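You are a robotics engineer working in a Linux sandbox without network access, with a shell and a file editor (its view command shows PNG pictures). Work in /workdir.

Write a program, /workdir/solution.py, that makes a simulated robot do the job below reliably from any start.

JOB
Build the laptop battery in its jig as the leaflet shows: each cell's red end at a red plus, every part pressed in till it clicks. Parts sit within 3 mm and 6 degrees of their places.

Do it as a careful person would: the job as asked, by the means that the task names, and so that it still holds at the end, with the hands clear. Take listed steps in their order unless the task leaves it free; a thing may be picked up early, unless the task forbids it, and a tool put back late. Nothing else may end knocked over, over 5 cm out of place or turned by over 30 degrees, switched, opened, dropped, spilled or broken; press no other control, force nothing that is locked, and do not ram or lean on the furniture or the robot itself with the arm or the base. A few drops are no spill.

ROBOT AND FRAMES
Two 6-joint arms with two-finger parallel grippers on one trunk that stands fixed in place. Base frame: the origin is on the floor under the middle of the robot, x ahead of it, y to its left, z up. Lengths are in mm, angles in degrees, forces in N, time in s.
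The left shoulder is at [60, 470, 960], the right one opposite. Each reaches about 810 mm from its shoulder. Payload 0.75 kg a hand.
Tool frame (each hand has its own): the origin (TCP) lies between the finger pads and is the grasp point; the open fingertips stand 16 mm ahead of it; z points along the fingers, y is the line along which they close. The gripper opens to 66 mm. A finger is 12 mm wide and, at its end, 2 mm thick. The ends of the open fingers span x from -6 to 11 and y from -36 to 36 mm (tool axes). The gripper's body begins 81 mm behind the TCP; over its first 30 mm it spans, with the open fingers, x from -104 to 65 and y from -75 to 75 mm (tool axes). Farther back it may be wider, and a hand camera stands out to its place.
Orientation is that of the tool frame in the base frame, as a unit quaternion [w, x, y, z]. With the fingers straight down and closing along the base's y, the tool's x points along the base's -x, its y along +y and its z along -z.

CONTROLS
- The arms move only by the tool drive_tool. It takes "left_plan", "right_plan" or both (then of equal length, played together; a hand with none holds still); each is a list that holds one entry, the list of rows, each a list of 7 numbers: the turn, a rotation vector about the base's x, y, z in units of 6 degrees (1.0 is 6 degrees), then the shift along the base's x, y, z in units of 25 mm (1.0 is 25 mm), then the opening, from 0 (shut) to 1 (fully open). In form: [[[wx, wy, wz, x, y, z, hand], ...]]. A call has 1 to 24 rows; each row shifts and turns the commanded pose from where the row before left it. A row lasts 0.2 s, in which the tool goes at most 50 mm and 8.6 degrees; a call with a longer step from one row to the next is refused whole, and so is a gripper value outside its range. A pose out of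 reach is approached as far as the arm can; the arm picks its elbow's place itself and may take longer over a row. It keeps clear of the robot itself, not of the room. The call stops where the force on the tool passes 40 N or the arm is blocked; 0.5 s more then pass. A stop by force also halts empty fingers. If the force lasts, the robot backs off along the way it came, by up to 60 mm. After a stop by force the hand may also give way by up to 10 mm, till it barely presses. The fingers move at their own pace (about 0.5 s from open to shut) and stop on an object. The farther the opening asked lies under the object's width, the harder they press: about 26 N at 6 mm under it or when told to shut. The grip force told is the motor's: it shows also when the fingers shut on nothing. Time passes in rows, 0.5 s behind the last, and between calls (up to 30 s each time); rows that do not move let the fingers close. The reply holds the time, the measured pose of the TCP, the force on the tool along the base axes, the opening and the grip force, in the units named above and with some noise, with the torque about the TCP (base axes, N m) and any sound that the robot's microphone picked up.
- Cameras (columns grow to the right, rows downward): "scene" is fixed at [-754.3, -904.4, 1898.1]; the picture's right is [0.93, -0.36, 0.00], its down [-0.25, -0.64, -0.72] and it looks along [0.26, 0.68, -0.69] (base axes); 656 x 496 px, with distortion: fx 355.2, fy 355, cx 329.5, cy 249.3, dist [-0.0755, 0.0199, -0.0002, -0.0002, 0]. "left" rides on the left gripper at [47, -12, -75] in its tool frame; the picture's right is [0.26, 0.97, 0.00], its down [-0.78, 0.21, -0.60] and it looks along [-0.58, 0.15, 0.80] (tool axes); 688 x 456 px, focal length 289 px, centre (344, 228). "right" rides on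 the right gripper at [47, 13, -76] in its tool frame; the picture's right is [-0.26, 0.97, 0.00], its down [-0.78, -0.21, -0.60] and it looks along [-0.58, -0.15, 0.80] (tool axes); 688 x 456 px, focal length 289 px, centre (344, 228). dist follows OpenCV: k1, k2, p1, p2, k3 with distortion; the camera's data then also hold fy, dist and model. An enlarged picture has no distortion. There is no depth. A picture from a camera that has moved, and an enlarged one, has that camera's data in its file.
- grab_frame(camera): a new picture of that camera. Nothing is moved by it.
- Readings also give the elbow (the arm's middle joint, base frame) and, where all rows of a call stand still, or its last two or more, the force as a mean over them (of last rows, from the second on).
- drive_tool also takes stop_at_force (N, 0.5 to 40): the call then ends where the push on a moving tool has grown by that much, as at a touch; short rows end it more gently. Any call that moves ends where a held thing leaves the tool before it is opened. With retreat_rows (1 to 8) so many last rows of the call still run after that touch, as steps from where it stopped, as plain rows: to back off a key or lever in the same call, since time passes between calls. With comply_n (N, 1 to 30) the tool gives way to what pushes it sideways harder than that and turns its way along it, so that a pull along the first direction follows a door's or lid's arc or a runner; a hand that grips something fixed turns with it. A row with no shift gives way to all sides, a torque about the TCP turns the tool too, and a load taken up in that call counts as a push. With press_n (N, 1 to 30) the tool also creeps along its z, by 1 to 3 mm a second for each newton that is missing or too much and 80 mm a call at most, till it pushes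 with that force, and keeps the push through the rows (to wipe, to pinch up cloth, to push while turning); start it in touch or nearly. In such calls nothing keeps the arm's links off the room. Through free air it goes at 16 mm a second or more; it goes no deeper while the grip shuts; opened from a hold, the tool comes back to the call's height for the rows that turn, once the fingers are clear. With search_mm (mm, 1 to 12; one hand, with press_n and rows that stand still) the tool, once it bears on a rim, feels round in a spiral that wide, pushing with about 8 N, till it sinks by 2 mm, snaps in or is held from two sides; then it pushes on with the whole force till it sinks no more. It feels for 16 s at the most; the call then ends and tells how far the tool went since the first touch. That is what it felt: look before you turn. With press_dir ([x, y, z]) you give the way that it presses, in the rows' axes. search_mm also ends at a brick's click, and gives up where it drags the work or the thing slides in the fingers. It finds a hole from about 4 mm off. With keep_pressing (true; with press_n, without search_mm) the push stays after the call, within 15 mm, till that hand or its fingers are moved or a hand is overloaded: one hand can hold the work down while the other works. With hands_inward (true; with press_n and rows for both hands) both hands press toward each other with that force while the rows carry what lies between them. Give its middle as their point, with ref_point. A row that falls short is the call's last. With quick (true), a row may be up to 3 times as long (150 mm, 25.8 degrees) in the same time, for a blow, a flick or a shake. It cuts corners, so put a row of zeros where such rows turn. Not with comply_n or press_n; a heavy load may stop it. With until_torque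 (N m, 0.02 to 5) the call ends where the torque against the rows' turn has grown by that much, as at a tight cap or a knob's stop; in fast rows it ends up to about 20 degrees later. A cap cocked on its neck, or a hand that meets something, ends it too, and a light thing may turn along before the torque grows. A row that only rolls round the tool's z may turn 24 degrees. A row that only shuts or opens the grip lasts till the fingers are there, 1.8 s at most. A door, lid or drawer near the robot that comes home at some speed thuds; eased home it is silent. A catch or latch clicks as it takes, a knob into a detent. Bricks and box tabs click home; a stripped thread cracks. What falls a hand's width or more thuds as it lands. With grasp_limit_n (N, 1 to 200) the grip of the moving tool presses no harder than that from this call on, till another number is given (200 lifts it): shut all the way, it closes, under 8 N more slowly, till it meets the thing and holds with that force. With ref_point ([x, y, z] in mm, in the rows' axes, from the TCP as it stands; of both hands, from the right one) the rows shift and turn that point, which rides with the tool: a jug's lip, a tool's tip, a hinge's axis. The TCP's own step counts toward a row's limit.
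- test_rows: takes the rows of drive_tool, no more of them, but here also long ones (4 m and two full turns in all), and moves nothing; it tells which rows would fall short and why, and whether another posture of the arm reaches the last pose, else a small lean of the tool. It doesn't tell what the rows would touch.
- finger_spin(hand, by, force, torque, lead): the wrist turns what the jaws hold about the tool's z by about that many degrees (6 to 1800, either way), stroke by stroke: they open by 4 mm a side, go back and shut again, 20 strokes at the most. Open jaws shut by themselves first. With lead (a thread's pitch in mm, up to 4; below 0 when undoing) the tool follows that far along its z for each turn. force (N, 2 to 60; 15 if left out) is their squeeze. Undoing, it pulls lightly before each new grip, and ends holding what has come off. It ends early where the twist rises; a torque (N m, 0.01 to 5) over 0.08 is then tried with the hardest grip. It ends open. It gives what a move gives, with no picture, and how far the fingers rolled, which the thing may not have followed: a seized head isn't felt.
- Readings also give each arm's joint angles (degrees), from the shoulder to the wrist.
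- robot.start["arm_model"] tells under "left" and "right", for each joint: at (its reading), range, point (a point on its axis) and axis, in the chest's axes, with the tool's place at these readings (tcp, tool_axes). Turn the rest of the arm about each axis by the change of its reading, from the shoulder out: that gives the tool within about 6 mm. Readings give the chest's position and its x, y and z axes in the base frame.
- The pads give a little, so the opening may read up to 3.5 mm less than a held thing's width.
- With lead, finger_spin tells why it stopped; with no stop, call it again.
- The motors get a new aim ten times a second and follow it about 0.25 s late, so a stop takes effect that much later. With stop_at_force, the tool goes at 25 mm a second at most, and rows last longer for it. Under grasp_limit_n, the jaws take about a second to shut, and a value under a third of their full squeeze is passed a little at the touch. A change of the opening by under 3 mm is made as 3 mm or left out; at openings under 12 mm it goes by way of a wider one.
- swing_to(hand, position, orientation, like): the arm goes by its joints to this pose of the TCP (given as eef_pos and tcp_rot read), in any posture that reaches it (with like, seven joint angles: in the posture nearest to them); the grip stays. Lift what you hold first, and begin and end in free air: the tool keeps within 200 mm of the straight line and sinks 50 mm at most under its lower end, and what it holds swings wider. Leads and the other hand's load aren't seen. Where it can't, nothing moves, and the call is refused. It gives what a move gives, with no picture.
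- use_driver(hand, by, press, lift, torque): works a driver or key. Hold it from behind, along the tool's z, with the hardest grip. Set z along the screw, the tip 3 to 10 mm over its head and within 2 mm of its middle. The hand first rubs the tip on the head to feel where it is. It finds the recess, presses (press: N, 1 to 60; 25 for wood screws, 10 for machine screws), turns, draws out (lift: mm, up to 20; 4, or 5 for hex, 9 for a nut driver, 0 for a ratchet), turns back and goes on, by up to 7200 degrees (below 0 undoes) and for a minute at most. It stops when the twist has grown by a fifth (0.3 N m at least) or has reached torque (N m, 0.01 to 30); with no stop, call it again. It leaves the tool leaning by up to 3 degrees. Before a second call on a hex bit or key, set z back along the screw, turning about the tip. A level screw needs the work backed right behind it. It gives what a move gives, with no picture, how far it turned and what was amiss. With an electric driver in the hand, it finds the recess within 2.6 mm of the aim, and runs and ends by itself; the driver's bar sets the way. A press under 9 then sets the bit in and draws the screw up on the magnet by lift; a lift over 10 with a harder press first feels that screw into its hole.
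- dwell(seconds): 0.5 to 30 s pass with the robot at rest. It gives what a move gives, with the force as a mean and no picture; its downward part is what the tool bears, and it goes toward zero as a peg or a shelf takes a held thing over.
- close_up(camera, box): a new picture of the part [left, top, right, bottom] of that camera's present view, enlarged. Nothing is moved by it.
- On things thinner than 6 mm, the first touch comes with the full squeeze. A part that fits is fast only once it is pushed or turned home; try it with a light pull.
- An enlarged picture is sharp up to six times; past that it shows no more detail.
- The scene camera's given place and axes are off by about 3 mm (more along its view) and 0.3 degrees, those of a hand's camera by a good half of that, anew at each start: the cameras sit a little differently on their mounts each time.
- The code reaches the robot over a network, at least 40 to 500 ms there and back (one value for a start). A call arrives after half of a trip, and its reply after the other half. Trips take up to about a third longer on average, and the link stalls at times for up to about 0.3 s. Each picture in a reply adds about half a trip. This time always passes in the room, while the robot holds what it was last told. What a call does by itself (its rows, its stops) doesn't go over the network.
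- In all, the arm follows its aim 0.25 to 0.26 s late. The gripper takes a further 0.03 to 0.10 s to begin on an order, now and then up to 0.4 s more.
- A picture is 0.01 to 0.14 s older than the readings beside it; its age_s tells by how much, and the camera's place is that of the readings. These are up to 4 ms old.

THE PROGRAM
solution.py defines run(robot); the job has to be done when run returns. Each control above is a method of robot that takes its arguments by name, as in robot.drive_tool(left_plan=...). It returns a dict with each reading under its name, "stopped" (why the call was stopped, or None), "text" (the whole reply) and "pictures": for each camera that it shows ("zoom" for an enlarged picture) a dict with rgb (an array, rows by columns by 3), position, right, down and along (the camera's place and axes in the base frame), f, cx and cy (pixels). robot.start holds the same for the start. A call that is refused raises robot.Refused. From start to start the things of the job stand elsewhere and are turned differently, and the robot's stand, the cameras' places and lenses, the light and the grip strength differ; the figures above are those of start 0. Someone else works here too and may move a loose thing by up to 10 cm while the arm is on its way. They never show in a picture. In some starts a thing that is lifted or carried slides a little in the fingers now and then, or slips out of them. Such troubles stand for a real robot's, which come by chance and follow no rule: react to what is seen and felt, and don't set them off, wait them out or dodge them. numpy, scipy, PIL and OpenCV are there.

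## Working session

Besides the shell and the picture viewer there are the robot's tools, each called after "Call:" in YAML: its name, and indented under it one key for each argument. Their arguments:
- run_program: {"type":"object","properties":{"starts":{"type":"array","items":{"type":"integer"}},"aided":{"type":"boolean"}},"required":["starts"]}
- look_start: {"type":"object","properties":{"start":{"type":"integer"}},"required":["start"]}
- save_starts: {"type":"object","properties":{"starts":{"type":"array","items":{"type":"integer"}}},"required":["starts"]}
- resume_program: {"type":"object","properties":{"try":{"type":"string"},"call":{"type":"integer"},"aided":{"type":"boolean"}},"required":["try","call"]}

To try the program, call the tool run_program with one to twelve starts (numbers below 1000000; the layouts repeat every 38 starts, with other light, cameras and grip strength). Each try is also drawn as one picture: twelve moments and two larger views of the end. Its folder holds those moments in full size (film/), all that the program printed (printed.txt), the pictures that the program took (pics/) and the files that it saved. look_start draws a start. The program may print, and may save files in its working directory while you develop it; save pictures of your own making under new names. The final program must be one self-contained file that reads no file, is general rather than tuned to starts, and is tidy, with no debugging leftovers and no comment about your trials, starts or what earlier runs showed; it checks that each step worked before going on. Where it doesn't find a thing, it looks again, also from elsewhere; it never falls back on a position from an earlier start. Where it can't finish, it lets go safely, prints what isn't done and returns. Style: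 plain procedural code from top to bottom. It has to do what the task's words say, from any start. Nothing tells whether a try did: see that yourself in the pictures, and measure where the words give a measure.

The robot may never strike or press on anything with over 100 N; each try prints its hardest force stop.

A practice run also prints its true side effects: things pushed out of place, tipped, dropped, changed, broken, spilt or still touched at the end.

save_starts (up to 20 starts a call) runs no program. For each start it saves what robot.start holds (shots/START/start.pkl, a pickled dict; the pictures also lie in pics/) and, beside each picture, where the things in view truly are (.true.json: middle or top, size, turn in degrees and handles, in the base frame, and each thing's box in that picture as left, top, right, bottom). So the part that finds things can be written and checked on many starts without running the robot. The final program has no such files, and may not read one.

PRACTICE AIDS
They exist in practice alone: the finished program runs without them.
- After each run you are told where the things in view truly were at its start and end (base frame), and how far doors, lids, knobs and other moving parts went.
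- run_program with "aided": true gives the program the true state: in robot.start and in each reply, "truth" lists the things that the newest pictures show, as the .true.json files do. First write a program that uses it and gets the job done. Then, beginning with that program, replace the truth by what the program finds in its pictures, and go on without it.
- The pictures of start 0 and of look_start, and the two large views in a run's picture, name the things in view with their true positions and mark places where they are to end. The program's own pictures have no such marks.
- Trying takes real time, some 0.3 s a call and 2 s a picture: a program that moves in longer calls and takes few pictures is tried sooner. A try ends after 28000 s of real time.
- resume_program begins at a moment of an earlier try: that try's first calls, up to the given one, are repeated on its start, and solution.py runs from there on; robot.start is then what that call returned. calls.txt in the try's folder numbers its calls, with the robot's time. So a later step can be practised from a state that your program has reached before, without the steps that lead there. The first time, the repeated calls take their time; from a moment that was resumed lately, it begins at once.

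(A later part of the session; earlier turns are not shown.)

```bash
cd /workdir && cat src/g_plan.py src/i_main.py xc.py
```

```text
# ---------------------------------------------------------------- choosing grasps

PAD = np.array([(x, 0, TIP - z) for x in np.arange(-1, 8.1) for z in np.arange(0.25, 7, 0.5)])
HAND_OVER = 3.0                                           # what passing a part to the other hand costs


def hold_cost(kind, grip, G):
    """How poor these grasps are: by little of the pads on the part, far from its middle, or with the camera at its end."""
    _, middle, half, _, _ = grip
    area = (np.abs(apply(G, PAD) - middle) <= half).all(-1).sum(-1) / 2
    inside = apply(inv(G), np.vstack([s["corners"] for s in KINDS[kind]["solids"]]))
    fits = (np.abs(inside[..., 0]).max(-1) > 50) & (np.abs(G[:, 1, 2]) < 0.72) | (inside[..., 2].min(-1) > -35)
    end_on = np.clip(np.abs(unit(apply(G, (47, 0, -76)))[:, 1]) - 0.8, 0, 1)
    cost = 3 * np.exp(-area / 14) + (np.linalg.norm(apply(G, TIPS), axis=-1) / 55) ** 2 + 10 * end_on
    return np.where(fits & (area >= 5), cost, np.inf)


def grasps_of(kind):
    """All ways to pinch a part: the tool's poses in the part's frame, the widths, and the costs."""
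    if "grasps" not in KINDS[kind]:
        found = []
        for grip in KINDS[kind]["grips"]:
            axis, middle, half, places, depths = grip
            closing = np.eye(3)[axis]
            first = np.roll(np.eye(3), axis - 1, axis=0)
            R = turn(np.radians(np.arange(0, 360, 15))[:, None] * closing) @ first
            R = np.vstack([R, R @ euler("Z", 180)])
            G = np.vstack([frame(R, np.add(middle, (0, y, 0)) + R @ (depth * UP - TIPS)) for y in places for depth in depths])
            if len(KINDS[kind]["same"]) > 2:
                G = G[G[:, 2, 2] < 0]
            cost = hold_cost(kind, grip, G)
            found.append([a[np.isfinite(cost)] for a in (G, np.full(len(G), 2.0 * half[axis]), cost)])
        KINDS[kind]["grasps"] = [np.concatenate(a) for a in zip(*found)]
    return KINDS[kind]["grasps"]


def finger_points(step):
    """Points on the shut hand, dense at the fingertips, and for each the way it goes when the hand opens."""
    fingers = finger_solids(0.1)
    fine, coarse = skin(fingers[::3], step), skin(fingers, 5 * step)
    X = np.vstack([fine[fine[:, 2] > TIP - 18], coarse[coarse[:, 2] <= TIP - 18]])
    body = skin(BODY, 45)
    ways = np.outer(np.r_[np.sign(X[:, 1]), np.zeros(len(body))], (0, 1, 0))
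    return np.vstack([X, body]), ways


HAND, OPENS = finger_points(3.0)


def hand_room(T, openings, solids, most=6.0):
    """How far the hand stays from the solids at each of these poses. Its body is given a wider berth."""
    X = HAND + OPENS * (np.broadcast_to(openings, len(T))[:, None, None] / 2 + 0.5)
    berth = np.clip((TIP - 15 - HAND[:, 2]) / 10, 0, 9)
    return (clearance(X @ np.swapaxes(T[:, :3, :3], 1, 2) + T[:, None, :3, 3], solids, most + 9) - berth).min(1)


def tips_free(T, openings, solids):
    """A quick first test: at which of these poses the fingertips lie outside the solids."""
    X = np.array([(x, 0, TIP) for x in (-1.5, 3.5, 8.6)] * 2) + np.outer(np.repeat((-1, 1), 3), (0, 1, 0)) * (openings[:, None, None] / 2 + 1)
    return clearance(X @ np.swapaxes(T[:, :3, :3], 1, 2) + T[:, None, :3, 3], solids, 1).min(1) > -0.1


def posture_cost(arm, T, away):
    """The cost of standing at these poses, and of standing a little way off them."""
    here, there = (strain(arm, joints_for(arm, pose)) for pose in (T, frame(p=away) @ T))
    return np.maximum(here, there)


def best_few(cost, most):
    order = np.argsort(cost)[:most]
    return order[np.isfinite(cost[order])]


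def pick_costs(arm, part, G, widths, hold):
    """The cost of taking the lying part with each grasp, and how wide to open for it."""
    T = part["T"] @ G
    cost, openings = np.full(len(G), np.inf), np.minimum(widths + 12, WIDEST)
    around = scenery(arm, part)
    i = np.flatnonzero((T[:, 2, 2] < -0.3) & tips_free(T, widths, around) & tips_free(T, widths + 5, around))
    cost[i] = posture_cost(arm, T[i], 25 * UP) + 1 + T[i, 2, 2] + 2 * T[i, 2, 1] ** 2
    i = best_few(cost + hold, 700)
    ground = hand_room(T[i], openings[i], around[:2])
    i, ground = i[ground > -0.1], ground[ground > -0.1]
    checked = np.full(len(G), np.inf)
    for margin in (6, 2.5) if len(i) else ():
        opening = np.minimum(widths[i] + 2 * margin, WIDEST)
        room = np.minimum(hand_room(T[i], opening, around[2:]), hand_room(T[i], widths[i], around[2:]) + 1)
        room = np.minimum(room, hand_room(T[i] @ frame(p=-14 * UP), opening, around[2:]) - 1)
        total = np.where(room > 0, cost[i] + 2 * np.clip(1 - room / 3, 0, 1) + (6 - margin) / 4, np.inf)
        better = total < checked[i]
        checked[i[better]], openings[i[better]] = total[better], opening[better]
    return checked, openings


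def place_costs(arm, part, seat, G, widths, hold, spare=0):
    """The cost of putting the part into its seat with each grasp, and the height at which to let go."""
    kind = KINDS[part["kind"]]
    T = seat @ G
    cost, heights = np.full(len(G), np.inf), np.zeros(len(G))
    around, checked = scenery(arm, part), np.full(len(G), np.inf)
    i = np.flatnonzero((T[:, 2, 2] < -0.3) & tips_free(shifted(T, (kind["drop"] + spare) * UP), widths + 2, around))
    cost[i] = posture_cost(arm, T[i], (kind["rim"] + 15) * UP) + 1 + T[i, 2, 2]
    i = best_few(cost + hold, 700)
    for height in np.arange(0, kind["drop"] + spare + 0.1) if len(i) else ():
        raised = shifted(T[i], height * UP)
        room = np.minimum(hand_room(raised, widths[i] - 1, around), hand_room(raised, widths[i] + 3, around))
        total = np.where(room > 0.3, cost[i] + np.clip(1 - room / 1.5, 0, 1) + 0.25 * height + 0.4 * (height > 0), np.inf)
        better = total < checked[i]
        checked[i[better]], heights[i[better]] = total[better], height
    return checked, heights


def sharing_costs(grasp, width, G, widths):
    """The cost of the other hand's holding the part by each of G while one hand has it by grasp."""
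    cost = np.full(len(G), np.inf)
    T = inv(grasp) @ G
    i = np.flatnonzero(T[:, 2, 2] < 0.55)
    if len(i):
        hand = finger_solids(width) + finger_solids(min(width + 12, WIDEST)) + BODY
        room = hand_room(T[i], np.minimum(widths[i] + 12, WIDEST), hand, 14)
        cost[i] = np.where(room > 4, HAND_OVER + 1.5 * np.clip(1 - room / 14, 0, 1) + np.clip(T[i, 2, 2], 0, 1), np.inf)
    return cost


def meeting(part, giver, given, taker, taken):
    """The cost and the part's pose of a place where both hands can hold it by these grasps, low over the table."""
    R = Rotation.random(5000, random_state=0).as_matrix()
    downs = np.maximum((R @ given[:3, 2])[:, 2], (R @ taken[:3, 2])[:, 2])
    across = np.sign(giver["shoulder"][1]) * (R @ (taken[:3, 2] - given[:3, 2]))[:, 1]
    R = R[(downs < 0.1) & (across > 0)]
    base = base_pose(giver)
    spots = [(*apply(base, (x, y, 0))[:2], z) for x in (330, 400, 470) for y in (-90, 0, 90) for z in (65, 95, 135)]
    T = np.vstack([frame(R, spot) for spot in spots])
    kind, around = KINDS[part["kind"]], scenery(giver, part)
    cost = T[:, 2, 3] / 100 + 0.6 * (np.abs(T[:, 0, 3] - 9) < 60) * (np.abs(T[:, 1, 3]) < 150)
    cost[T[:, 2, 3] - np.abs(T[:, 2, :3]) @ kind["half"] < 30] = np.inf
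    for arm, G in ((giver, given), (taker, taken)):
        i = np.flatnonzero(np.isfinite(cost))
        cost[i] += posture_cost(arm, T[i] @ G, -50 * (T[i] @ G)[:, :3, 2]) if len(i) else 0
    i = best_few(cost, 150)
    for G in (given, taken) if len(i) else ():
        cost[i[hand_room(T[i] @ G, 40, around, 15) < 12]] = np.inf
    cost[i[clearance(apply(T[i], skin(kind["solids"], 15)), around, 20).min(1) < 18]] = np.inf
    i = i[np.argmin(cost[i])] if len(i) else 0
    return cost[i], T[i]


def spread_out(G, cost, most):
    """The cheapest grasps that differ clearly from each other."""
    chosen = []
    for i in best_few(cost, 400):
        if len(chosen) < most and all(np.dot(gap(G[i], G[j]), (1 / 20, 1 / 40)) > 1 for j in chosen):
            chosen.append(i)
    return chosen


def plan(arms, part, seat, shunned, most_passes=2):
    """The cheapest way to bring a part to its seat: its cost, and a list of holds that is empty if there is no way.

    Holds like those in shunned cost more."""
    same = KINDS[part["kind"]]["same"]
    G, widths, hold = grasps_of(part["kind"])
    G, widths, hold = (same[:, None] @ G).reshape(-1, 4, 4), np.tile(widths, len(same)), np.tile(hold, len(same))

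    def link(arm, i, **more):
        return {"arm": arm, "grasp": G[i], "width": widths[i], **more}

    holds, ends, firsts, routes = {}, {}, [], []
    for arm in arms:
        hand = arm["hand"]
        holds[hand] = hold + sum(2.0 * (np.dot((1 / 8, 1 / 20), gap(bad["grasp"], G)) < 1)
                                 for bad in shunned if bad["arm"] is arm)
        seating = place_costs(arm, part, seat, G, widths, holds[hand])[0]
        ends[hand] = holds[hand] + np.tile(seating.reshape(len(same), -1).min(0), len(same))
        if arm["holds"] is part:
            first = {"arm": arm, "grasp": inv(arm["grasp"]), "width": arm["pinch"]}
            firsts.append((0.0, first))
            routes.append((placing(arm, seat)[0], [first]))
        elif arm["other"]["holds"] is not part:
            cost, openings = pick_costs(arm, part, G, widths, holds[hand])
            i = np.argmin(cost + ends[hand])
            routes.append((cost[i] + ends[hand][i], [link(arm, i, opening=openings[i])]))
            cost += holds[hand]
            firsts += [(cost[i], link(arm, i, opening=openings[i])) for i in spread_out(G, cost, 8)]
    best = min(routes, key=lambda route: route[0])
    for passes in range(1, most_passes + 1):
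        routes = []
        for cost, first in firsts:
            arm, other = first["arm"], first["arm"]["other"]
            if cost + passes * (HAND_OVER + 1) >= best[0]:
                continue
            if passes == 1:
                total, i = np.full(len(G), np.inf), best_few(ends[other["hand"]], 1200)
                total[i] = cost + ends[other["hand"]][i] + sharing_costs(first["grasp"], first["width"], G[i], widths[i])
                routes += [(total[j], [first, link(other, j)]) for j in spread_out(G, total, 3)]
                continue
            i = best_few(holds[other["hand"]] + np.random.default_rng(0).random(len(G)), 900)
            middle = cost + holds[other["hand"]][i] + sharing_costs(first["grasp"], first["width"], G[i], widths[i])
            i, middle = i[np.isfinite(middle)], middle[np.isfinite(middle)]
            for last in spread_out(G, ends[arm["hand"]], 3) if len(i) else ():
                total = middle + ends[arm["hand"]][last] + sharing_costs(G[last], widths[last], G[i], widths[i])
                routes += [(total[j], [first, link(other, i[j]), link(arm, last)]) for j in best_few(total, 1)]
        for cost, route in sorted(routes, key=lambda route: route[0])[:14]:
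            for a, b in zip(route, route[1:]):
                if cost + 0.65 < best[0]:
                    extra, b["meeting"] = meeting(part, a["arm"], a["grasp"], b["arm"], b["grasp"])
                    cost += extra
                else:
                    cost = np.inf
            best = min(best, (cost, route), key=lambda route: route[0])
    trace("plan", part, best)
    return best if np.isfinite(best[0]) else (np.inf, [])


def placing(arm, seat):
    """For the part as it is held: the cost of seating it, which way round it goes in, and the height of release."""
    same = KINDS[arm["holds"]["kind"]]["same"]
    cost, heights = place_costs(arm, arm["holds"], seat, same @ inv(arm["grasp"]), np.full(len(same), arm["pinch"]), 0, 2)
    i = np.argmin(cost)
    return cost[i], seat @ same[i], heights[i]


# ---------------------------------------------------------------- the job

ASIDES = [(0, 0), (0, 0), (0.7, 0.7), (-0.7, -0.7), (0.7, -0.7), (-0.7, 0.7)]
PRESSES = [(0, 33), (0.7, 33), (-0.7, 33), (0, 42)]       # where along a part, and how hard at most


def build(robot, arms, kind, seat):
    """Bring one part of this kind into its seat and make it click. Tells whether that is done."""
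    part, shunned, clicks = None, [], clicks_heard(arms)
    misses = presses = slides = 0
    for _ in range(36):
        holder = next((arm for arm in arms if arm["holds"]), None)
        if not holder:
            clicked, pressed = clicks_heard(arms) > clicks, presses == len(PRESSES)
            laid = part is not None and (clicked or not pressed) and in_seat(robot, arms, part, seat, clicked)
            if not laid:
                part = find_part(robot, arms, kind, seat, (part["T"] if part else seat)[:3, 3])
                if part is None:
                    return False
                laid = misfit(part, seat) < (8 if clicked else 4)
            trace("off", misfit(part, seat), laid, clicked, presses)
            if laid and clicked:
                part["T"], part["seated"] = seat, True
                return True
            if laid and not pressed:
                part["T"] = shifted(seat, np.clip(part["T"][:3, 3] - seat[:3, 3], (-2, -2, 0), (2, 2, 2.5)))
                press(robot, arms, part, *PRESSES[presses])
                presses += 1
                continue
        _, route = plan(arms, part, seat, shunned)
        if not route and holder:
            put_down(robot, holder)
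        elif not route:
            slides += 1
            if slides > 6 or not draw_nearer(robot, arms, part, seat) and slides > 2:
                return False
        elif not holder:
            if pick(robot, route[0]["arm"], part, route[0]):
                presses, clicks = 0, clicks_heard(arms)
            else:
                shunned.append(route[0])
        elif len(route) > 1:
            if not hand_over(robot, holder, route[1]):
                shunned.append(route[1])
        elif not insert(robot, holder, seat, ASIDES[misses % len(ASIDES)]):
            misses += 1
            if misses % 4 == 0 and holder["holds"]:
                shunned.append(route[0])
                put_down(robot, holder)
    return False


def work(robot, arms, steps):
    """Carry out the steps in their order, striking each off the list once it is done."""
    for arm in arms:
        measure_mount(arm, robot.start["pictures"][arm["hand"]])
    if not all(get_bearings(robot, arm) for arm in arms):
        print("The jig was not found.")
        return
    search(robot, arms, steps[0][0], np.zeros(3), ())
    while steps and build(robot, arms, *steps[0]):
        trace("=========", steps[0][0], steps[0][1][:3, 3])
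        steps.pop(0)


def run(robot):
    arms, parts, steps = [new_arm(robot.start, hand) for hand in ("right", "left")], [], list(STEPS)
    for arm, other in zip(arms, arms[::-1]):
        arm["other"], arm["parts"] = other, parts
    try:
        work(robot, arms, steps)
    except robot.Refused as refusal:
        print("The robot refused a call:", refusal)
    for arm in arms:
        if arm["holds"]:
            put_down(robot, arm)
    for arm in arms:
        park(robot, arm)
    print("Not done: " + ", ".join(kind for kind, _ in steps) if steps else "The battery is built.")


import pickle,time
R_=[None]
def say(*a): print(*a,file=open('trace.txt','a'))
def deg(T): return numbers_of(T)*np.r_[[57.3]*3,1,1,1]
def fs(f): return 'share %.2f seen %d sur %.1f'%(f['share'],f['seen'],f['surprise'])+(' paint %.2f/%.2f'%(f['paint'],f['shown']) if 'paint' in f else '')
def tip(arm): return apply(tool_pose(arm),TIPS)
def desc(l):
    G=l['grasp']; return '%s w%.0f tip%s a%s'%(l['arm']['hand'][0],l['width'],np.round(apply(G,TIPS)).astype(int).tolist(),np.round(G[:3,2],1).tolist())+(' @%s'%np.round(l['meeting'][:3,3]).astype(int).tolist() if 'meeting' in l else '')
def trace(tag,*a):
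    robot=R_[0]; n=robot.n
    if tag in('look','jig') and a[2]:
        arm,view,found=a; bad=not(found["seen"] > 40 and found["share"] > 0.5 and found["surprise"] < 45)
        say(n,'      ',tag,arm['hand'][0],np.round(arm['q']),fs(found),deg(found['T']),'BADLOOK' if bad else '')
        if bad: keep('badlook',arm,view)
    elif tag=='replies':
        for r in a[1]:
            h=[l for l in r['text'].split('\n') if l.startswith('heard')]
            if h or r['stopped']: say(n,'  !!',h,r['stopped'],a[0]['hand'],tip(a[0]),a[0]['force'])
    elif tag=='refused': say(n,'       refused',a[1])
    elif tag=='mount': say(n,'       mount',a[0]['hand'],fs(a[1]),deg(a[1]['T']))
    elif tag=='travel':
        if a[1][0]>0: say(n,'   TRAVEL lack %.1f room %.1f'%a[1][:2],a[2],a[0]['hand'])
    elif tag=='settle': say(n,'       settle',a[0]*np.r_[[57.3]*3,1,1,1])
    elif tag=='plan': say(n,'PLAN',a[0]['kind'],a[0]['T'][:3,3],'%.1f'%a[1][0],' | '.join(map(desc,a[1][1])))
    elif tag=='held':
        arm,view,f,start=a; k=arm['holds']['kind']; g=inv(tool_pose(arm))@f['T']
        say(n,'   held',start,fs(f),'w',arm['width'],'d',deg(g@inv(arm['first_grasp']))[:3],g[:3,3]-arm['first_grasp'][:3,3],'at',f['T'][:3,3],true(k,f['T'][:3,3])); keep('held',arm,view,kind=k,P=f['T'])
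    elif tag=='pick':
        arm,view,f,p=a; say(n,'   pick',fs(f),f['T'][:3,3],true(p['kind'],f['T'][:3,3])); keep('pick',arm,view,kind=p['kind'],P=f['T'])
    elif tag=='offer':
        arm,view,f,p=a; say(n,'   offer',fs(f),deg(inv(p['T'])@f['T']),f['T'][:3,3],true(p['kind'],f['T'][:3,3])); keep('offer',arm,view,kind=p['kind'],P=f['T'])
    elif tag=='shell': say(n,'       shell',fs(a[0]),deg(a[0]['T']))
    elif tag=='push': say(n,'     push',a[1],'tip',tip(a[0]),'F',a[0]['force'])
    elif tag=='touch': say(n,'     touch',a[1],'tip',tip(a[0]),'F',a[0]['force'])
    elif tag=='lower':
        arm,T,seat=a; rel=lambda P:deg(frame(p=-seat[:3,3])@P@frame(seat[:3,:3].T))
        say(n,'     lower want',rel(T@arm['grasp'])[[0,4,5]],'is',rel(arm['holds']['T']),'F',arm['force'])
    elif tag=='spot':
        if a[2]: say(n,'       spot',a[0],a[1],fs(a[2]),a[2]['T'][:3,3])
    elif tag=='grain': pass
    elif tag=='gone': say(n,'   GONE',a[0]['kind'],a[0]['T'][:3,3],a[1])
    elif tag=='search': say(n,'   search',a[1] and a[1]['T'][:3,3],'left',a[2],missing(a[0]['parts'])); keep('search',a[0],a[1])
    elif tag=='seen':
        arm,view,f,p=a; say(n,'   seen',p['kind'],fs(f),deg(f['T']),true(p['kind'],f['T'][:3,3])); keep('seen',arm,view,kind=p['kind'],P=f['T'])
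    elif tag=='=========': say(n,tag,*a,'cpu %.0f'%time.process_time(),'t',robot.t)
    else: say(n,tag,*a)
def keep(tag,arm,v,**more):
    if v and v.get('kept',{}).get('logged')!=tag:
        v['kept']['logged']=tag
        pickle.dump((tag,R_[0].n,arm['hand'],{**{k:v[k] for k in('f','c','T','covers','q')},'gains':arm['gains'],'png':cv2.imencode('.png',v['rgb'])[1],**more}),open('log.pkl','ab'))
NAME={'cell':'battery cell','plate':'contact plate','controller':'controller board','connector':'battery connector','lid':'battery lid'}
class Spy:
    def __init__(s,r):
        s.r=r; s.start=r.start; s.Refused=r.Refused; s.n=0; s.t=0; s.truth=r.start.get('truth',[]); R_[0]=s
        sh=[t['centre'] for t in s.truth if t['name']=='battery shell']; s.O=np.array(sh[0])-[9,0,10] if sh else None
        np.set_printoptions(suppress=True,precision=2,linewidth=200)
    def __getattr__(s,k):
        def f(**kw):
            s.n+=1; r=getattr(s.r,k)(**kw); s.t=r.get('time_s',s.t)
            if r.get('truth'): s.truth=r['truth']
            return r
        return f
def true(kind,P):
    robot=R_[0]; c=[t for t in robot.truth if t['name']==NAME[kind]]
    if not c or robot.O is None: return ''
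    t=min(c,key=lambda t:np.linalg.norm(np.array(t['centre'])-robot.O-P)); return 'true %s %s/%s'%((np.array(t['centre'])-robot.O).astype(int).tolist(),t['yaw'],t.get('tilt'))
run_=run
def run(robot):
    import os; say({k:v for k,v in os.environ.items() if 'THREADS' in k},cv2.getNumThreads())
    run_(Spy(robot))
```

```bash
cd /workdir && cat src/h_handle.py; cat sm.sh; cat /tmp/st.py
```

```text
# ---------------------------------------------------------------- taking, passing and seating a part

# Ways in which a part may have slid in the fingers: from which grasp, degrees, mm, draws to search, handicap.
CARRIED = (("first_grasp", (2, 3, 1.5), (1, 0.4, 0.7), 600, 0), ("grasp", (3, 12, 3), (4, 0.6, 4), 900, 0.11),
           ("grasp", (4, 30, 4), (10, 0.8, 10), 4000, 0.18))
LOWERED = (("grasp", 0.4, 0.25, 0, 0), ("grasp", (1, 14, 1), 0.4, 1500, 0.16))


def has_hold(arm):
    return abs(arm["width"] - arm["pinch"] + 1) < max(2.2, 0.2 * arm["pinch"])


def shut_on(robot, arm, part, hold):
    """Shut the fingers on a part, which the hold's grasp centres between them. Tells whether they have it."""
    set_fingers(robot, arm, 0)
    arm["pinch"] = hold["width"]
    if not has_hold(arm):
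        return False
    meant, grasp = inv(hold["grasp"]), inv(tool_pose(arm)) @ part["T"]
    slip = numbers_of(grasp @ inv(meant)) * (0, 1, 0, 1, 0, 1)
    arm["holds"], arm["grasp"] = part, pose_of(slip) @ meant
    arm["grasp"][[0, 2], 3] = grasp[[0, 2], 3]
    arm["first_grasp"], arm["drifts"], part["cov"] = arm["grasp"], [], None
    return True


def let_go(robot, arm, way):
    """Open the fingers a little and draw the hand away by this much."""
    arm["holds"] = None
    set_fingers(robot, arm, arm["width"] + 4)
    move(robot, arm, shifted(tool_pose(arm), way), 8)


def put_down(robot, arm, margin=25.0):
    """Lay what the hand holds on a free place of the board, feeling its way down from this much above it."""
    R = (euler("Z", np.arange(0, 360, 30)[:, None])[:, None] @ DOWN @ euler("Y", np.arange(-60, 61, 15)[:, None]))
    T = frame(R.reshape(-1, 3, 3))
    load, points = skin(load_solids(arm), 9), hand_points(arm)
    lowest, middle = apply(T, points)[..., 2].min(1), apply(T, arm["grasp"][:3, 3])
    T[:, :3, 3] = np.c_[-middle[:, :2], 1 - lowest]
    fall = middle[:, 2] - lowest
    spots = [(x, y, 0) for x in (-70, 0, 100, 140) for y in range(-280, 281, 40)]
    T = np.vstack([shifted(T, spot) for spot in spots])
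    cost = posture_cost(arm, T, margin * UP) + np.tile(fall, len(spots)) / 4 + gap(tool_pose(arm), T)[0] / 200
    park(robot, arm["other"])
    around = surroundings(arm)[2:]
    free = (T[i] for i in best_few(cost, 1500)
            if clearance(apply(T[i], load), around, 20).min() > 15 and clearance(apply(T[i], points), around).min() > 6)
    for goal in itertools.islice(free, 8):
        if travel(robot, arm, joints_for(arm, shifted(goal, margin * UP))):
            break
    else:
        goal = shifted(tool_pose(arm), (1 - apply(tool_pose(arm), points)[:, 2].min()) * UP)
    for _ in range(3):
        if not move(robot, arm, goal, 6, stop_at_force=15):
            break
    trace("put down", tool_pose(arm)[:3, 3], goal[:3, 3])
    let_go(robot, arm, 30 * UP)


def check_hold(robot, arm, slides=CARRIED):
    """See how the part sits in the fingers. Tells the view, or None if the hand no longer has the part.

    The more it would have to have slid since it was taken, the better the picture must bear that out."""
    part, view, best, paints = arm["holds"], look(robot, arm), None, []
    if arm["width"] < 2 * KINDS[part["kind"]]["half"].min() - 6:
        arm["holds"] = None
        return None
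    for start, degrees, mm, tries, handicap in slides:
        to_part = inv(arm[start]) @ frame(p=TIPS - 3 * UP)
        R, A = to_part[:3, :3], np.eye(6)
        A[:3, :3], A[3:, 3:], A[3:, :3] = R, R, np.cross(to_part[:3, 3], R.T).T
        cov = A @ doubt(degrees, mm) @ A.T
        found = fit_part(part["kind"], [view], tool_pose(arm) @ arm[start], cov, others(arm, part), tries)
        trace("held", arm, view, found, start)
        paints.append(found["paint"])
        score = (found["share"] * found["seen"] + 8) / (found["seen"] + 20) - handicap - found["surprise"] / 100
        if found["paint"] > (-0.25 if found["share"] > 0.9 and found["seen"] > 60 else 0) and score > (best[0] if best else 0.5 if has_hold(arm) else 0.56):
            best = score, found["T"], start
        if best and best[0] > 0.7:
            break
    if best:
        arm["grasp"] = inv(tool_pose(arm)) @ best[1]
        arm["first_grasp"] = arm[best[2]]
        arm["pinch"] = arm["pinch"] if has_hold(arm) else arm["width"] + 1
        carry(arm)
        return view
    if has_hold(arm) and (arm["width"] > 1.5 or paints[0] > 0):
        return view
    if arm["width"] > 1.5:
        put_down(robot, arm, 25 + KINDS[part["kind"]]["half"][1])
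    arm["holds"] = None
    return None


def pick(robot, arm, part, hold):
    """Take a lying part. Tells whether the hand has it afterwards."""
    cov, part["cov"] = part["cov"], None
    park(robot, arm["other"])
    set_fingers(robot, arm, hold["opening"])
    if not travel(robot, arm, joints_for(arm, backed(part["T"] @ hold["grasp"], 35))):
        return False
    view = look(robot, arm)
    found = fit_part(part["kind"], [view], part["T"], cov + doubt(0.6, 0.7), others(arm, part))
    trace("pick", arm, view, found, part)
    if found["seen"] > 20 and (found["share"] < 0.5 or found["paint"] < 0 or found["surprise"] > 20):
        return False
    part["T"] = found["T"]
    goal = part["T"] @ hold["grasp"]
    move(robot, arm, backed(goal, 22))
    play = settle(robot, arm, backed(goal, 8), goal, 0.9)
    thin = hand_room(goal[None], hold["opening"], scenery(arm)[:2])[0] < 1.6
    swing(robot, arm, joints_for(arm, shifted(goal, -1.5 * thin * UP)), play)
    if not shut_on(robot, arm, part, hold):
        trace("missed", arm["width"])
        set_fingers(robot, arm, max(hold["opening"], arm["width"] + 5))
        move(robot, arm, backed(goal, 35), 10)
        return False
    move(robot, arm, shifted(goal, 28 * UP), 8)
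    return check_hold(robot, arm) is not None


def hand_over(robot, giver, hold):
    """Pass the part to the other hand. Tells whether that hand has it afterwards."""
    taker, part = giver["other"], giver["holds"]
    park(robot, taker)
    arrived = travel(robot, giver, joints_for(giver, hold["meeting"] @ inv(giver["grasp"])))
    if not check_hold(robot, giver) or not arrived:
        return False
    set_fingers(robot, taker, hold["width"] + 12)
    if not travel(robot, taker, joints_for(taker, backed(part["T"] @ hold["grasp"], 55))):
        return False
    seen = part["T"]
    for mm in (25, 20):
        view = look(robot, taker)
        found = fit_part(part["kind"], [view], part["T"], doubt(1.5, 1.5), others(taker, part))
        trace("offer", taker, view, found, part)
        seen = found["T"] if found["share"] > 0.55 else seen
        move(robot, taker, backed(seen @ hold["grasp"], mm))
    goal = seen @ hold["grasp"]
    play = settle(robot, taker, backed(goal, 10), goal, 1.0)
    swing(robot, taker, joints_for(taker, goal), play)
    part["T"] = seen
    leaver = giver if has_hold(giver) and shut_on(robot, taker, part, hold) else taker
    leaver["holds"] = None
    set_fingers(robot, leaver, max(leaver["width"], hold["width"] * (leaver is taker)) + 13)
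    move(robot, leaver, backed(tool_pose(leaver), 55), 10)
    park(robot, leaver)
    return check_hold(robot, leaver["other"]) is not None and leaver is giver


def shell_pose(arm, view):
    """The shell has a little play in its jig: where this view shows it."""
    covered = {**view, "covers": view["covers"] + FIXTURES[1:] + placed(arm["parts"])}
    found = fit(SHELL, [covered], np.eye(4), doubt((0.05, 0.05, 0.3), (0.7, 0.7, 0.1)), 0)
    trace("shell", found)
    return found["T"] if found["share"] > 0.55 and found["seen"] > 60 else np.eye(4)


def push_home(robot, arm, q, play, most):
    """Push down harder and harder until it clicks, then ease off."""
    clicks = arm["clicks"]
    for force in np.arange(5, most + 1, 4.5):
        stopped = swing(robot, arm, q, play + pushing(arm, q, force))
        trace("push", arm, force)
        if stopped or arm["clicks"] > clicks or arm["force"][2] > 33:
            break
    swing(robot, arm, q, play)


def way_in(arm, seat, drop):
    """The held part's poses on its way into a seat. One that fits closely is set against its stop with one end first."""
    kind = KINDS[arm["holds"]["kind"]]
    rim, tuck, foot = kind["rim"], kind.get("tuck", 0), seat[:3, 3] - kind["half"][2] * UP
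    end = -np.sign(foot[1]) if abs(foot[1]) > 50 else np.copysign(1, (seat @ inv(arm["grasp"]))[1, 3] - foot[1])

    def pose(height, along, slope):
        tilt = turn((-end * slope / (2 * kind["half"][1]), 0, 0))
        return frame(tilt, foot + (0, end * along * (tuck > 0), height + slope / 2)) @ shifted(seat, -foot)

    middle = pose(rim - 2 - tuck / 2, 1.8, tuck / 2) if tuck else pose((rim + drop) / 2, 0, 0)
    return np.array([pose(rim + 12, -3.5, tuck), pose(rim + 2, -3.5, tuck), middle, pose(drop - 1.5 * (drop == 0), 0.5, 0)])


def insert(robot, arm, seat, aside):
    """Lower the held part into its seat and let go. Tells whether it went in; if not, it is kept in the hand.

    The aim makes up for what the hand drifted sideways when it lowered this part before."""
    part, kind, clicks = arm["holds"], KINDS[arm["holds"]["kind"]], arm["clicks"]
    park(robot, arm["other"])
    _, seat, drop = placing(arm, seat)
    arrived = travel(robot, arm, joints_for(arm, way_in(arm, seat, drop)[0] @ inv(arm["grasp"])))
    view = check_hold(robot, arm)
    if not view or not arrived:
        return False
    cost, seat, drop = placing(arm, seat)
    if not np.isfinite(cost):
        return False
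    seat = shell_pose(arm, view) @ seat
    aim = shifted(seat, np.r_[aside, 0] - np.sum(arm["drifts"], 0) / (len(arm["drifts"]) + 1))
    above, ready, midway, bottom = way_in(arm, aim, drop) @ inv(arm["grasp"])
    move(robot, arm, above, 10)
    play = settle(robot, arm, ready, midway, 0.5, kind["half"][1])
    swing(robot, arm, joints_for(arm, midway), play)
    trace("lower", arm, midway, seat)
    arm["drifts"].append((part["T"] - midway @ arm["grasp"])[:3, 3] * (1, "tuck" not in kind, 0))
    swing(robot, arm, joints_for(arm, bottom), play)
    trace("lower", arm, bottom, seat)
    rest(robot, arm)
    if arm["clicks"] == clicks:
        if not check_hold(robot, arm, LOWERED):
            move(robot, arm, above, 8)
            return False
        off = min(misfit(part, shifted(seat, height * UP)) for height in (drop, kind.get("proud", 0)))
        trace("in", off)
        if drop == 0 and off < 5:
            push_home(robot, arm, joints_for(arm, shifted(bottom, 1.5 * UP)), play, 24)
        if off > 3.5 and arm["clicks"] == clicks:
            move(robot, arm, shifted(tool_pose(arm), (above[2, 3] - tool_pose(arm)[2, 3]) * UP), 6)
            return False
    let_go(robot, arm, 25 * UP)
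    part["T"] = seat
    return True


# ---------------------------------------------------------------- pressing and sliding with the fingertips

PLACES = np.array([0, -0.35, 0.35, -0.7, 0.7])            # where along a part they may touch it


def fingertip_poses(part, spots):
    """For each spot the poses, leaning every way and square to a part, in which the fingertips' lowest edge is there."""
    heading = euler("Z", np.degrees(np.arctan2(-part["T"][0, 1], part["T"][1, 1])))
    leans = [(a, b) for a in range(-50, 51, 10) for b in range(-50, 51, 10)]
    R = (heading @ euler("XY", leans)[:, None] @ euler("Z", np.arange(0, 360, 90)[:, None]) @ DOWN).reshape(-1, 3, 3)
    lowest = TIPS + np.outer(np.clip(-R[:, 2, 0] * 40, -5, 5), (1, 0, 0))
    return np.array([frame(R, spot - (R @ lowest[..., None])[..., 0]) for spot in spots])


def touch(robot, arms, T, cost, is_clear):
    """Bring the shut fingers of either hand down to the cheapest of these poses that is clear.

    Tells the arm, the tool's pose and the joints' play, or None if none can be reached."""
    costs = np.array([cost + 4 * (1 + T[:, 2, 2]) + posture_cost(arm, T, 20 * UP)
                      + np.abs(joints_for(arm, T) - arm["q"]).sum(1) / 150 for arm in arms])
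    choices = ((arms[k // len(T)], T[k % len(T)]) for k in best_few(costs.ravel(), 200))
    arm, goal = next((choice for choice in choices if is_clear(*choice)), (None, None))
    if not arm:
        return None
    park(robot, arm["other"])
    set_fingers(robot, arm, 0)
    if not travel(robot, arm, joints_for(arm, shifted(goal, 20 * UP))):
        return None
    look(robot, arm)
    play = settle(robot, arm, shifted(goal, 5 * UP), goal, 0.7)
    swing(robot, arm, joints_for(arm, goal), play)
    trace("touch", arm, apply(goal, TIPS))
    return arm, goal, play


def press(robot, arms, part, along, most):
    """Press a part that lies in its seat, about so far along it, until it clicks."""
    half, P = KINDS[part["kind"]]["half"], part["T"]
    T = fingertip_poses(part, apply(P, np.outer(PLACES, (0, half[1], 0))) + half[2] * UP)
    slant, lengthwise = np.abs(T[..., 2, 0]), np.abs(T[..., :3, 0] @ P[:3, 1])
    cost = 8 * np.abs(PLACES - along)[:, None] + slant + 3 * (half[0] < 12) * (slant + lengthwise)
    clicks, around = clicks_heard(arms), scenery(arms[0], part)
    touching = touch(robot, arms, T.reshape(-1, 4, 4), cost.ravel(),
                     lambda _, pose: hand_room(shifted(pose, UP)[None], 0, around)[0] > 0.3)
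    part["cov"] = None
    if touching:
        arm, goal, play = touching
        if clicks_heard(arms) == clicks:
            push_home(robot, arm, joints_for(arm, goal), play, most)
        move(robot, arm, shifted(goal, 25 * UP), 10)


def pushed(part, point, shift):
    """The poses that a lying part goes through while it is pushed along the table at a point of its own."""
    poses, spread = [part["T"]], KINDS[part["kind"]]["half"][1] ** 2 / 3
    step = 5 * unit(shift)
    for _ in range(round(np.linalg.norm(shift) / 5)):
        T = poses[-1]
        swerve = np.cross(UP, T[:3, :3] @ point)
        spin = swerve @ step / (spread + swerve @ swerve)
        poses.append(frame(turn(spin * UP) @ T[:3, :3], T[:3, 3] + step - spin * swerve))
    return np.array(poses[1:])


def pulls(arms, part, seat):
    """The ways to draw a part sideways to a free place, the best first: where it is hooked, the shift, and its pose then."""
    P, kind, around = part["T"], KINDS[part["kind"]], scenery(arms[0], part)[2:]
    half, body, found = kind["half"], skin(kind["solids"], 12), []
    room = min(clearance(apply(P, body), around).min() - 0.5, 8)
    ways = [way for way in np.outer((1, -1), unit(np.cross(UP, P[:3, 1]))) if way[0] < 0.3]
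    for way, along, far in itertools.product(ways, PLACES, (25, 50, 75)):
        point = np.array([0, along * half[1], 0]) - half[0] * way @ P[:3, :3]
        poses = pushed(part, point, far * way)
        if clearance(apply(poses, body), around).min() >= room:
            part["T"] = poses[-1]
            reach = min(reach_to(arm, apply(poses[-1], (0, s * half[1] / 2, 0))) for arm in arms for s in (-1, 1))
            cost = min(plan(arms, part, seat, (), 0)[0], 4) + reach / 40 + abs(along)
            found.append((cost, apply(P, point), far * way, poses[-1]))
            part["T"] = P
    return [pull[1:] for pull in sorted(found, key=lambda pull: pull[0])]


def draw_nearer(robot, arms, part, seat):
    """Hook the fingertips behind a part that is out of reach and draw it nearer. Tells whether that could be tried."""
    around, height = scenery(arms[0], part), min(KINDS[part["kind"]]["half"][2] - 1, 5)
    part["cov"] = None
    for point, shift, result in pulls(arms, part, seat):
        way, rise = unit(shift), max(ground_level(point + shift) + height + 2 - point[2], 0)
        T = fingertip_poses(part, [point - back * way - 2 * UP for back in (16, 23, 30)]).reshape(-1, 4, 4)

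        def path_from(pose):
            steps = np.arange(5, (point + shift - apply(pose, TIPS)) @ way - 4, 5)
            return shifted(pose, np.outer(steps, way) + np.outer(np.minimum(steps / 25, 1), rise * UP))

        def is_clear(arm, pose):
            return (hand_room(pose[None], 0, placed([part]))[0] > 2
                    and np.isfinite(strain(arm, joints_for(arm, path_from(pose)))).all()
                    and hand_room(np.array([pose, *path_from(pose)]), 0, around).min() > 0.3)

        touching = touch(robot, arms, T, 2 * np.abs(T[:, :3, 1] @ way), is_clear)
        trace("draw", point, shift, touching is not None)
        if touching:
            arm, goal, _ = touching
            for stretch in np.array_split(joints_for(arm, path_from(goal)), 3):
                follow(robot, arm, stretch)
            part["T"] = result
            trace("drawn", result[:3, 3], apply(tool_pose(arm), TIPS), apply(path_from(goal)[-1], TIPS), arm["force"])
            move(robot, arm, shifted(tool_pose(arm), 30 * UP - 8 * way), 10)
            return True
    return False
#!/bin/bash
# short summary of a run's trace
for d in runs/$1*; do echo "#### $d"; grep -E "=====|!!|TRAVEL|GONE|missed|put down|draw|^[0-9]+ in [3-9]" $d/trace.txt | cut -c1-${2:-150}; done
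import re,glob,sys,numpy as np
rows=[]
for f in sorted(glob.glob('runs/%s*/trace.txt'%sys.argv[1])):
    L=open(f).read().split('\n'); kind=None; low=[]; sett=[]
    for i,l in enumerate(L):
        if ' PLAN ' in l: kind=l.split()[2]; low=[]; sett=[]
        if ' settle ' in l: sett.append([float(x) for x in re.findall(r'-?\d+\.?\d*',l.split('settle')[1])])
        if ' lower want' in l:
            n=[float(x) for x in re.findall(r'-?\d+\.?\d*',l.split('want')[1])]; low.append(n)
            if len(low)==2:
                nxt=' '.join(L[i+1:i+12]); m=re.search(r'\d+ in ([\d.]+)',nxt); off=float(m.group(1)) if m else -1
                a,b=low
                print(f.split('/')[1][4:],'%-10s'%kind,'n',len(sett),'set',np.round(sett[-1][3:5],1),'mid dx %.1f dy %.1f dz %.1f'%(a[6],a[7]-a[1],a[8]-a[2]),'end dx %.1f dy %.1f dz %.1f'%(b[6],b[7]-b[1],b[8]-b[2]),'off %.1f'%off,'FAIL' if off>3.5 else '')
```

```bash
cd /workdir && for d in runs/031* runs/030*; do echo "## $d"; grep -B3 -A2 "snap" $d/trace.txt | tail -n 8 | cut -c1-170; done | head -150
```

```text
## runs/031_start13
695        look l [-52.  44.  66.  -4.  71. 127.] share 0.92 seen 912 sur 0.9 [ 0.03  0.01 -0.02  0.05  0.14  0.06] 
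--
780      push 5.0 tip [  0.92 -29.4   21.08] F [ 3.2 -4.2  8.2]
781      push 9.5 tip [  0.79 -29.1   21.  ] F [-5.8  5.4 10.7]
782      push 14.0 tip [  0.7  -28.86  20.88] F [-2.2  2.6 12.8]
783   !! ['heard: snap'] None left [  0.7  -29.1   19.98] [-3.5  1.5 14.6]
783      push 18.5 tip [  0.7  -29.1   19.98] F [-3.5  1.5 14.6]
793        look r [  54.   27.   89.   -3.   48. -142.] share 0.98 seen 249 sur 0.6 [ 0.06 -0.01  0.03 -0.01  0.23  0.15] 
## runs/031_start17
721        look l [-50.  36.  79.  -0.  65. 128.] share 0.89 seen 914 sur 1.1 [ 0.    0.02 -0.07 -0.05  0.03  0.  ] 
--
766      push 9.5 tip [ 0.6  28.99 20.63] F [ 7.3 -9.6 11.9]
767      push 14.0 tip [ 0.63 28.96 20.63] F [-6.9  9.1 14.7]
768      push 18.5 tip [ 0.59 29.07 20.13] F [ 5.4 -7.6 17.7]
769   !! ['heard: snap'] None left [ 0.41 29.34 19.59] [ 5.6 -8.7 19.3]
769      push 23.0 tip [ 0.41 29.34 19.59] F [ 5.6 -8.7 19.3]
775        look l [-52.  52.  39.  -0.  89. -53.] share 0.86 seen 469 sur 0.6 [ 0.05 -0.02  0.01  0.09  0.24  0.1 ] 
## runs/031_start18
740        look l [-45.  49.  57.   5.  75. -45.] share 0.86 seen 1089 sur 1.0 [-0.03  0.03  0.02 -0.03 -0.06 -0.09] 
--
810      push 5.0 tip [ 0.09 29.66 21.13] F [-3.1  3.1  7.5]
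811      push 9.5 tip [ 0.01 29.77 20.73] F [ 2.1 -1.1 11. ]
812      push 14.0 tip [-0.1  29.64 20.25] F [-4.3  3.3 12.9]
813   !! ['heard: snap'] None left [-0.1  30.08 19.8 ] [-4.7  3.4 17.1]
813      push 18.5 tip [-0.1  30.08 19.8 ] F [-4.7  3.4 17.1]
819        look l [-57.  45.  56.  21.  70. 118.] share 0.96 seen 419 sur 3.1 [ 0.15  0.01  0.07 -0.1   0.56 -0.12] 
## runs/031_start19
687        look l [-54.  45.  63.   0.  73. 121.] share 0.93 seen 921 sur 0.8 [ 0.04 -0.   -0.01  0.14  0.06 -0.11] 
--
750      push 5.0 tip [ 5.5  -0.35 27.07] F [2.5 1.6 5.5]
751      push 9.5 tip [ 5.71 -0.09 26.8 ] F [2.  1.4 9.7]
752      push 14.0 tip [ 5.64  0.1  26.6 ] F [ 0.7 -0.9 12.8]
753   !! ['heard: snap'] None right [ 5.89 -0.08 25.66] [-0.2 -2.9 13.8]
753      push 18.5 tip [ 5.89 -0.08 25.66] F [-0.2 -2.9 13.8]
758        look r [  60.   38.   69.  -21.   65. -132.] share 0.97 seen 315 sur 0.4 [-0.01  0.01 -0.05 -0.03 -0.07 -0.08] 
## runs/031_start38
770        look l [-44.  38.  77.   6.  67. 136.] share 0.93 seen 907 sur 1.4 [-0.07 -0.    0.05  0.14 -0.25  0.21] 
--
838      push 9.5 tip [  0.15 -29.85  21.48] F [-1.3 -2.4 12.1]
839      push 14.0 tip [  0.23 -29.79  21.38] F [ 4.   2.5 13.5]
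840      push 18.5 tip [  0.47 -29.65  20.87] F [-7.4 -7.2 18. ]
841   !! ['heard: snap'] None right [  0.42 -29.93  20.37] [ 6.   5.4 18.5]
841      push 23.0 tip [  0.42 -29.93  20.37] F [ 6.   5.4 18.5]
850        look l [-46.  31.  82.   6.  50. 135.] share 0.97 seen 356 sur 0.1 [-0.03 -0.   -0.01 -0.02 -0.1  -0.03] 
## runs/031_start41
670        look r [  51.   41.   71.    6.   67. -126.] share 0.95 seen 586 sur 0.9 [-0.04 -0.02 -0.01  0.12  0.06  0.04] 
--
711      push 9.5 tip [  0.96 -29.52  19.91] F [ 0.9 -0.5 11.9]
712      push 14.0 tip [  0.84 -29.7   19.61] F [ 2.7  1.7 14.5]
713      push 18.5 tip [  0.88 -29.74  19.32] F [ 3.6  1.5 16.9]
714   !! ['heard: snap'] None right [  0.76 -30.07  18.6 ] [ 4.6  3.2 20.8]
714      push 23.0 tip [  0.76 -30.07  18.6 ] F [ 4.6  3.2 20.8]
720        look r [42. 30. 80.  6. 69. 44.] share 0.87 seen 509 sur 1.7 [ 0.09 -0.01 -0.05  0.27  0.23  0.12] 
## runs/031_start45
749        look l [-54.  31.  88.  -4.  62. 126.] share 0.91 seen 829 sur 0.8 [-0.02  0.02 -0.01 -0.04 -0.14  0.15] 
--
791      push 14.0 tip [ 0.28 29.08 16.82] F [ 2.2 -0.9 16. ]
792      push 18.5 tip [ 0.28 29.09 16.73] F [-2.9  3.9 16.1]
793      push 23.0 tip [ 0.26 29.13 16.29] F [-0.3  0.6 18.7]
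795   !! ['heard: snap'] None left [-1.   29.82 15.68] [-2.3   3.34  2.82]
799        look l [-48.  26.  89. -18.  52. -41.] share 0.83 seen 405 sur 1.1 [-0.08  0.    0.07  0.07 -0.24  0.1 ] 
799    seen lid share 0.94 seen 344 sur 1.6 paint 0.79/0.62 [-0.15 -0.02 -0.22  0.36 -0.48 19.27] true [0, -1, 20] -90.0/0
## runs/031_start46
650        look l [-51.  37.  79.   2.  66. 131.] share 0.92 seen 884 sur 1.2 [ 0.06  0.02 -0.   -0.12  0.23 -0.02] 
--
749      push 9.5 tip [ 0.29 30.11 20.58] F [ 3.9  4.  11.4]
750      push 14.0 tip [ 0.32 30.   20.48] F [-0.6 -0.8 12.8]
751      push 18.5 tip [ 0.31 29.78 20.02] F [-2.4 -1.7 15.9]
752   !! ['heard: snap'] None right [ 0.18 30.13 19.56] [ 0.2  3.2 15.8]
752      push 23.0 tip [ 0.18 30.13 19.56] F [ 0.2  3.2 15.8]
762        look l [-43.  38.  68. -13.  64. -16.] share 0.94 seen 387 sur 1.7 [-0.04  0.09 -0.02 -0.46 -0.09  0.18] 
## runs/031_start47
695        look l [-53.  43.  66.  -3.  70. 124.] share 0.86 seen 956 sur 0.7 [-0.02  0.03 -0.01 -0.16 -0.07  0.09] 
--
762      push 9.5 tip [ 0.16 30.59 20.82] F [2.8 4.6 9.9]
763      push 14.0 tip [ 0.19 30.97 20.29] F [ 4.6  8.1 13.7]
764      push 18.5 tip [ 0.19 31.06 20.28] F [ 2.4  4.5 15.4]
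765   !! ['heard: snap'] None right [ 0.57 31.1  19.58] [ 6.6  8.7 19.8]
765      push 23.0 tip [ 0.57 31.1  19.58] F [ 6.6  8.7 19.8]
771        look r [52. 50. 44. -2. 86. 49.] share 0.89 seen 497 sur 0.6 [ 0.02  0.02 -0.04  0.13 -0.02  0.08] 
## runs/031_start51
719        look l [-52.  43.  66.  -4.  70. 127.] share 0.91 seen 949 sur 0.3 [ 0.02  0.03  0.01 -0.08  0.08 -0.04] 
--
799      push 9.5 tip [  0.67 -30.13  20.73] F [ 0.1 -0.5  9.9]
800      push 14.0 tip [  0.56 -30.14  20.4 ] F [-4.1  3.4 12.7]
801      push 18.5 tip [  0.56 -30.22  19.88] F [-3.7  1.5 15. ]
802   !! ['heard: snap'] None left [  0.83 -30.06  19.42] [-0.3 -0.5 18.5]
802      push 23.0 tip [  0.83 -30.06  19.42] F [-0.3 -0.5 18.5]
812        look r [  54.   26.   89.   -3.   48. -143.] share 0.97 seen 259 sur 0.2 [ 0.01  0.02  0.02 -0.14  0.04  0.  ] 
## runs/031_start57
659        look l [-54.  45.  63.   0.  73. 120.] share 0.87 seen 900 sur 1.1 [ 0.    0.02 -0.02 -0.03  0.13  0.15] 
--
727      push 14.0 tip [ 5.53  1.2  27.69] F [-0.3 -1.1 12.9]
728      push 18.5 tip [ 5.36  0.99 27.56] F [-0.9 -3.5 15.9]
729      push 23.0 tip [ 5.23  0.85 27.56] F [ 1.5 -1.5 18.8]
730   !! ['heard: snap'] None right [ 5.9   0.75 26.61] [-0.9 -2.6 21.3]
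730      push 27.5 tip [ 5.9   0.75 26.61] F [-0.9 -2.6 21.3]
735        look r [  61.   38.   70.  -21.   64. -132.] share 0.97 seen 312 sur 0.7 [-0.05 -0.04 -0.01  0.2  -0.16 -0.1 ] 
## runs/031_start8
439        look l [-42.  57.  43. -16.  83. -57.] share 0.78 seen 1134 sur 0.7 [ 0.03  0.03  0.02  0.13 -0.04 -0.11] 
--
583        settle [ 0.05 -0.05 -0.09  1.15  1.07  0.41]
586        settle [ 0.11 -0.06  0.2   0.07  0.18 -0.22]
587      lower want [ 3.53 -2.35 13.98] is [ 3.27 -0.31  0.24  0.92 -2.29 18.72] F [  8.2 -10.1  -0.2]
588   !! ['heard: snap'] None left [ 9.15 67.97 28.42] [ 4.  -4.7  9.3]
588      lower want [ 0.  -0.5  2. ] is [-0.6  -0.69  0.2   2.36 -2.61 16.87] F [ 4.  -4.7  9.3]
594        look l [-47.  44.  66.   2.  72.  55.] share 0.75 seen 1521 sur 3.0 [ 0.01  0.06 -0.1   0.08 -0.17 -0.08] 
## runs/030_start1
693        look l [-41.  24. 103.  -2.  52. 135.] share 0.89 seen 917 sur 1.0 [ 0.01  0.03  0.03 -0.11  0.21  0.1 ] 
--
735    held grasp share 0.92 seen 212 sur 2.4 paint 0.58/0.43 w 55.6 d [-0.24  0.9   0.24] [ 0.72  0.34 -0.82] at [ 0.06  0.47 20.36] true [0, 1, 20] -90.0/0
735 in 1.6047487265725724
736      push 5.0 tip [  0.14 -45.31  18.57] F [ 5.4 -6.6  8.2]
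737   !! ['heard: snap'] None left [  0.07 -45.73  17.33] [ 0.8 -2.2  9.3]
737      push 9.5 tip [  0.07 -45.73  17.33] F [ 0.8 -2.2  9.3]
743        look l [-37.  50.  46. -14.  96. -40.] share 0.93 seen 400 sur 0.2 [ 0.02 -0.01  0.    0.02  0.08  0.11] 
## runs/030_start10
699        look r [46. 46. 61.  4. 72. 43.] share 0.80 seen 1269 sur 1.6 [-0.02  0.01  0.    0.28  0.05 -0.18] 
--
758      push 9.5 tip [ -0.11 -29.95  20.07] F [ 0.7 -0.2 11.1]
759      push 14.0 tip [ -0.17 -30.04  19.69] F [-1.3 -1.3 15.4]
760      push 18.5 tip [ -0.17 -30.04  19.69] F [ 4.2  1.5 17.6]
761   !! ['heard: snap'] None right [ -0.03 -30.51  18.97] [ 1.4  0.2 18.7]
761      push 23.0 tip [ -0.03 -30.51  18.97] F [ 1.4  0.2 18.7]
767        look r [41. 34. 73.  5. 73. 18.] share 0.92 seen 274 sur 0.3 [-0.04  0.01 -0.   -0.05 -0.17  0.03] 
## runs/030_start11
631        look l [-46.  42.  69.   2.  69. -49.] share 0.80 seen 1068 sur 0.7 [ 0.01  0.06  0.   -0.    0.08 -0.1 ] 
--
675      push 5.0 tip [ 0.88 27.62 19.61] F [  7.4 -10.7   9.7]
676      push 9.5 tip [ 0.87 27.75 19.74] F [-7.   9.   9.8]
677      push 14.0 tip [ 0.94 27.69 19.13] F [ 6.  -8.7 14.7]
678   !! ['heard: snap'] None left [ 0.61 27.64 18.83] [ 5.3 -7.8 16.4]
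678      push 18.5 tip [ 0.61 27.64 18.83] F [ 5.3 -7.8 16.4]
685        look l [-43.  52.  44. -16.  86. -44.] share 0.94 seen 386 sur 1.4 [-0.06 -0.01  0.1   0.14 -0.23  0.09] 
## runs/030_start12
696        look l [-55.  44.  66.   2.  69. 126.] share 0.90 seen 880 sur 1.4 [-0.06  0.02 -0.05 -0.03 -0.2   0.09] 
--
741      push 9.5 tip [ 0.75 15.05 21.37] F [ 5.8  8.3 12.3]
742      push 14.0 tip [ 0.67 14.96 21.29] F [-5.2 -7.5 14.3]
743      push 18.5 tip [ 0.53 14.7  20.72] F [-5.4 -5.6 15.6]
744   !! ['heard: snap'] None right [ 0.33 14.59 20.12] [-5.3 -5.3 18.7]
744      push 23.0 tip [ 0.33 14.59 20.12] F [-5.3 -5.3 18.7]
750        look r [52. 52. 43. -4. 87. 50.] share 0.88 seen 478 sur 1.1 [-0.05  0.02  0.07 -0.06 -0.3   0.04] 
## runs/030_start14
659        look l [-49.  35.  81.   1.  64. -52.] share 0.85 seen 1065 sur 2.8 [-0.08  0.04 -0.02 -0.09 -0.36 -0.02] 
--
726      push 14.0 tip [ 0.33  0.43 26.31] F [-2.9  4.6 13.6]
727      push 18.5 tip [ 0.31  0.23 26.31] F [ 1.1 -0.1 17.6]
728      push 23.0 tip [ 0.34 -0.   26.27] F [-1.7  4.3 18.7]
```

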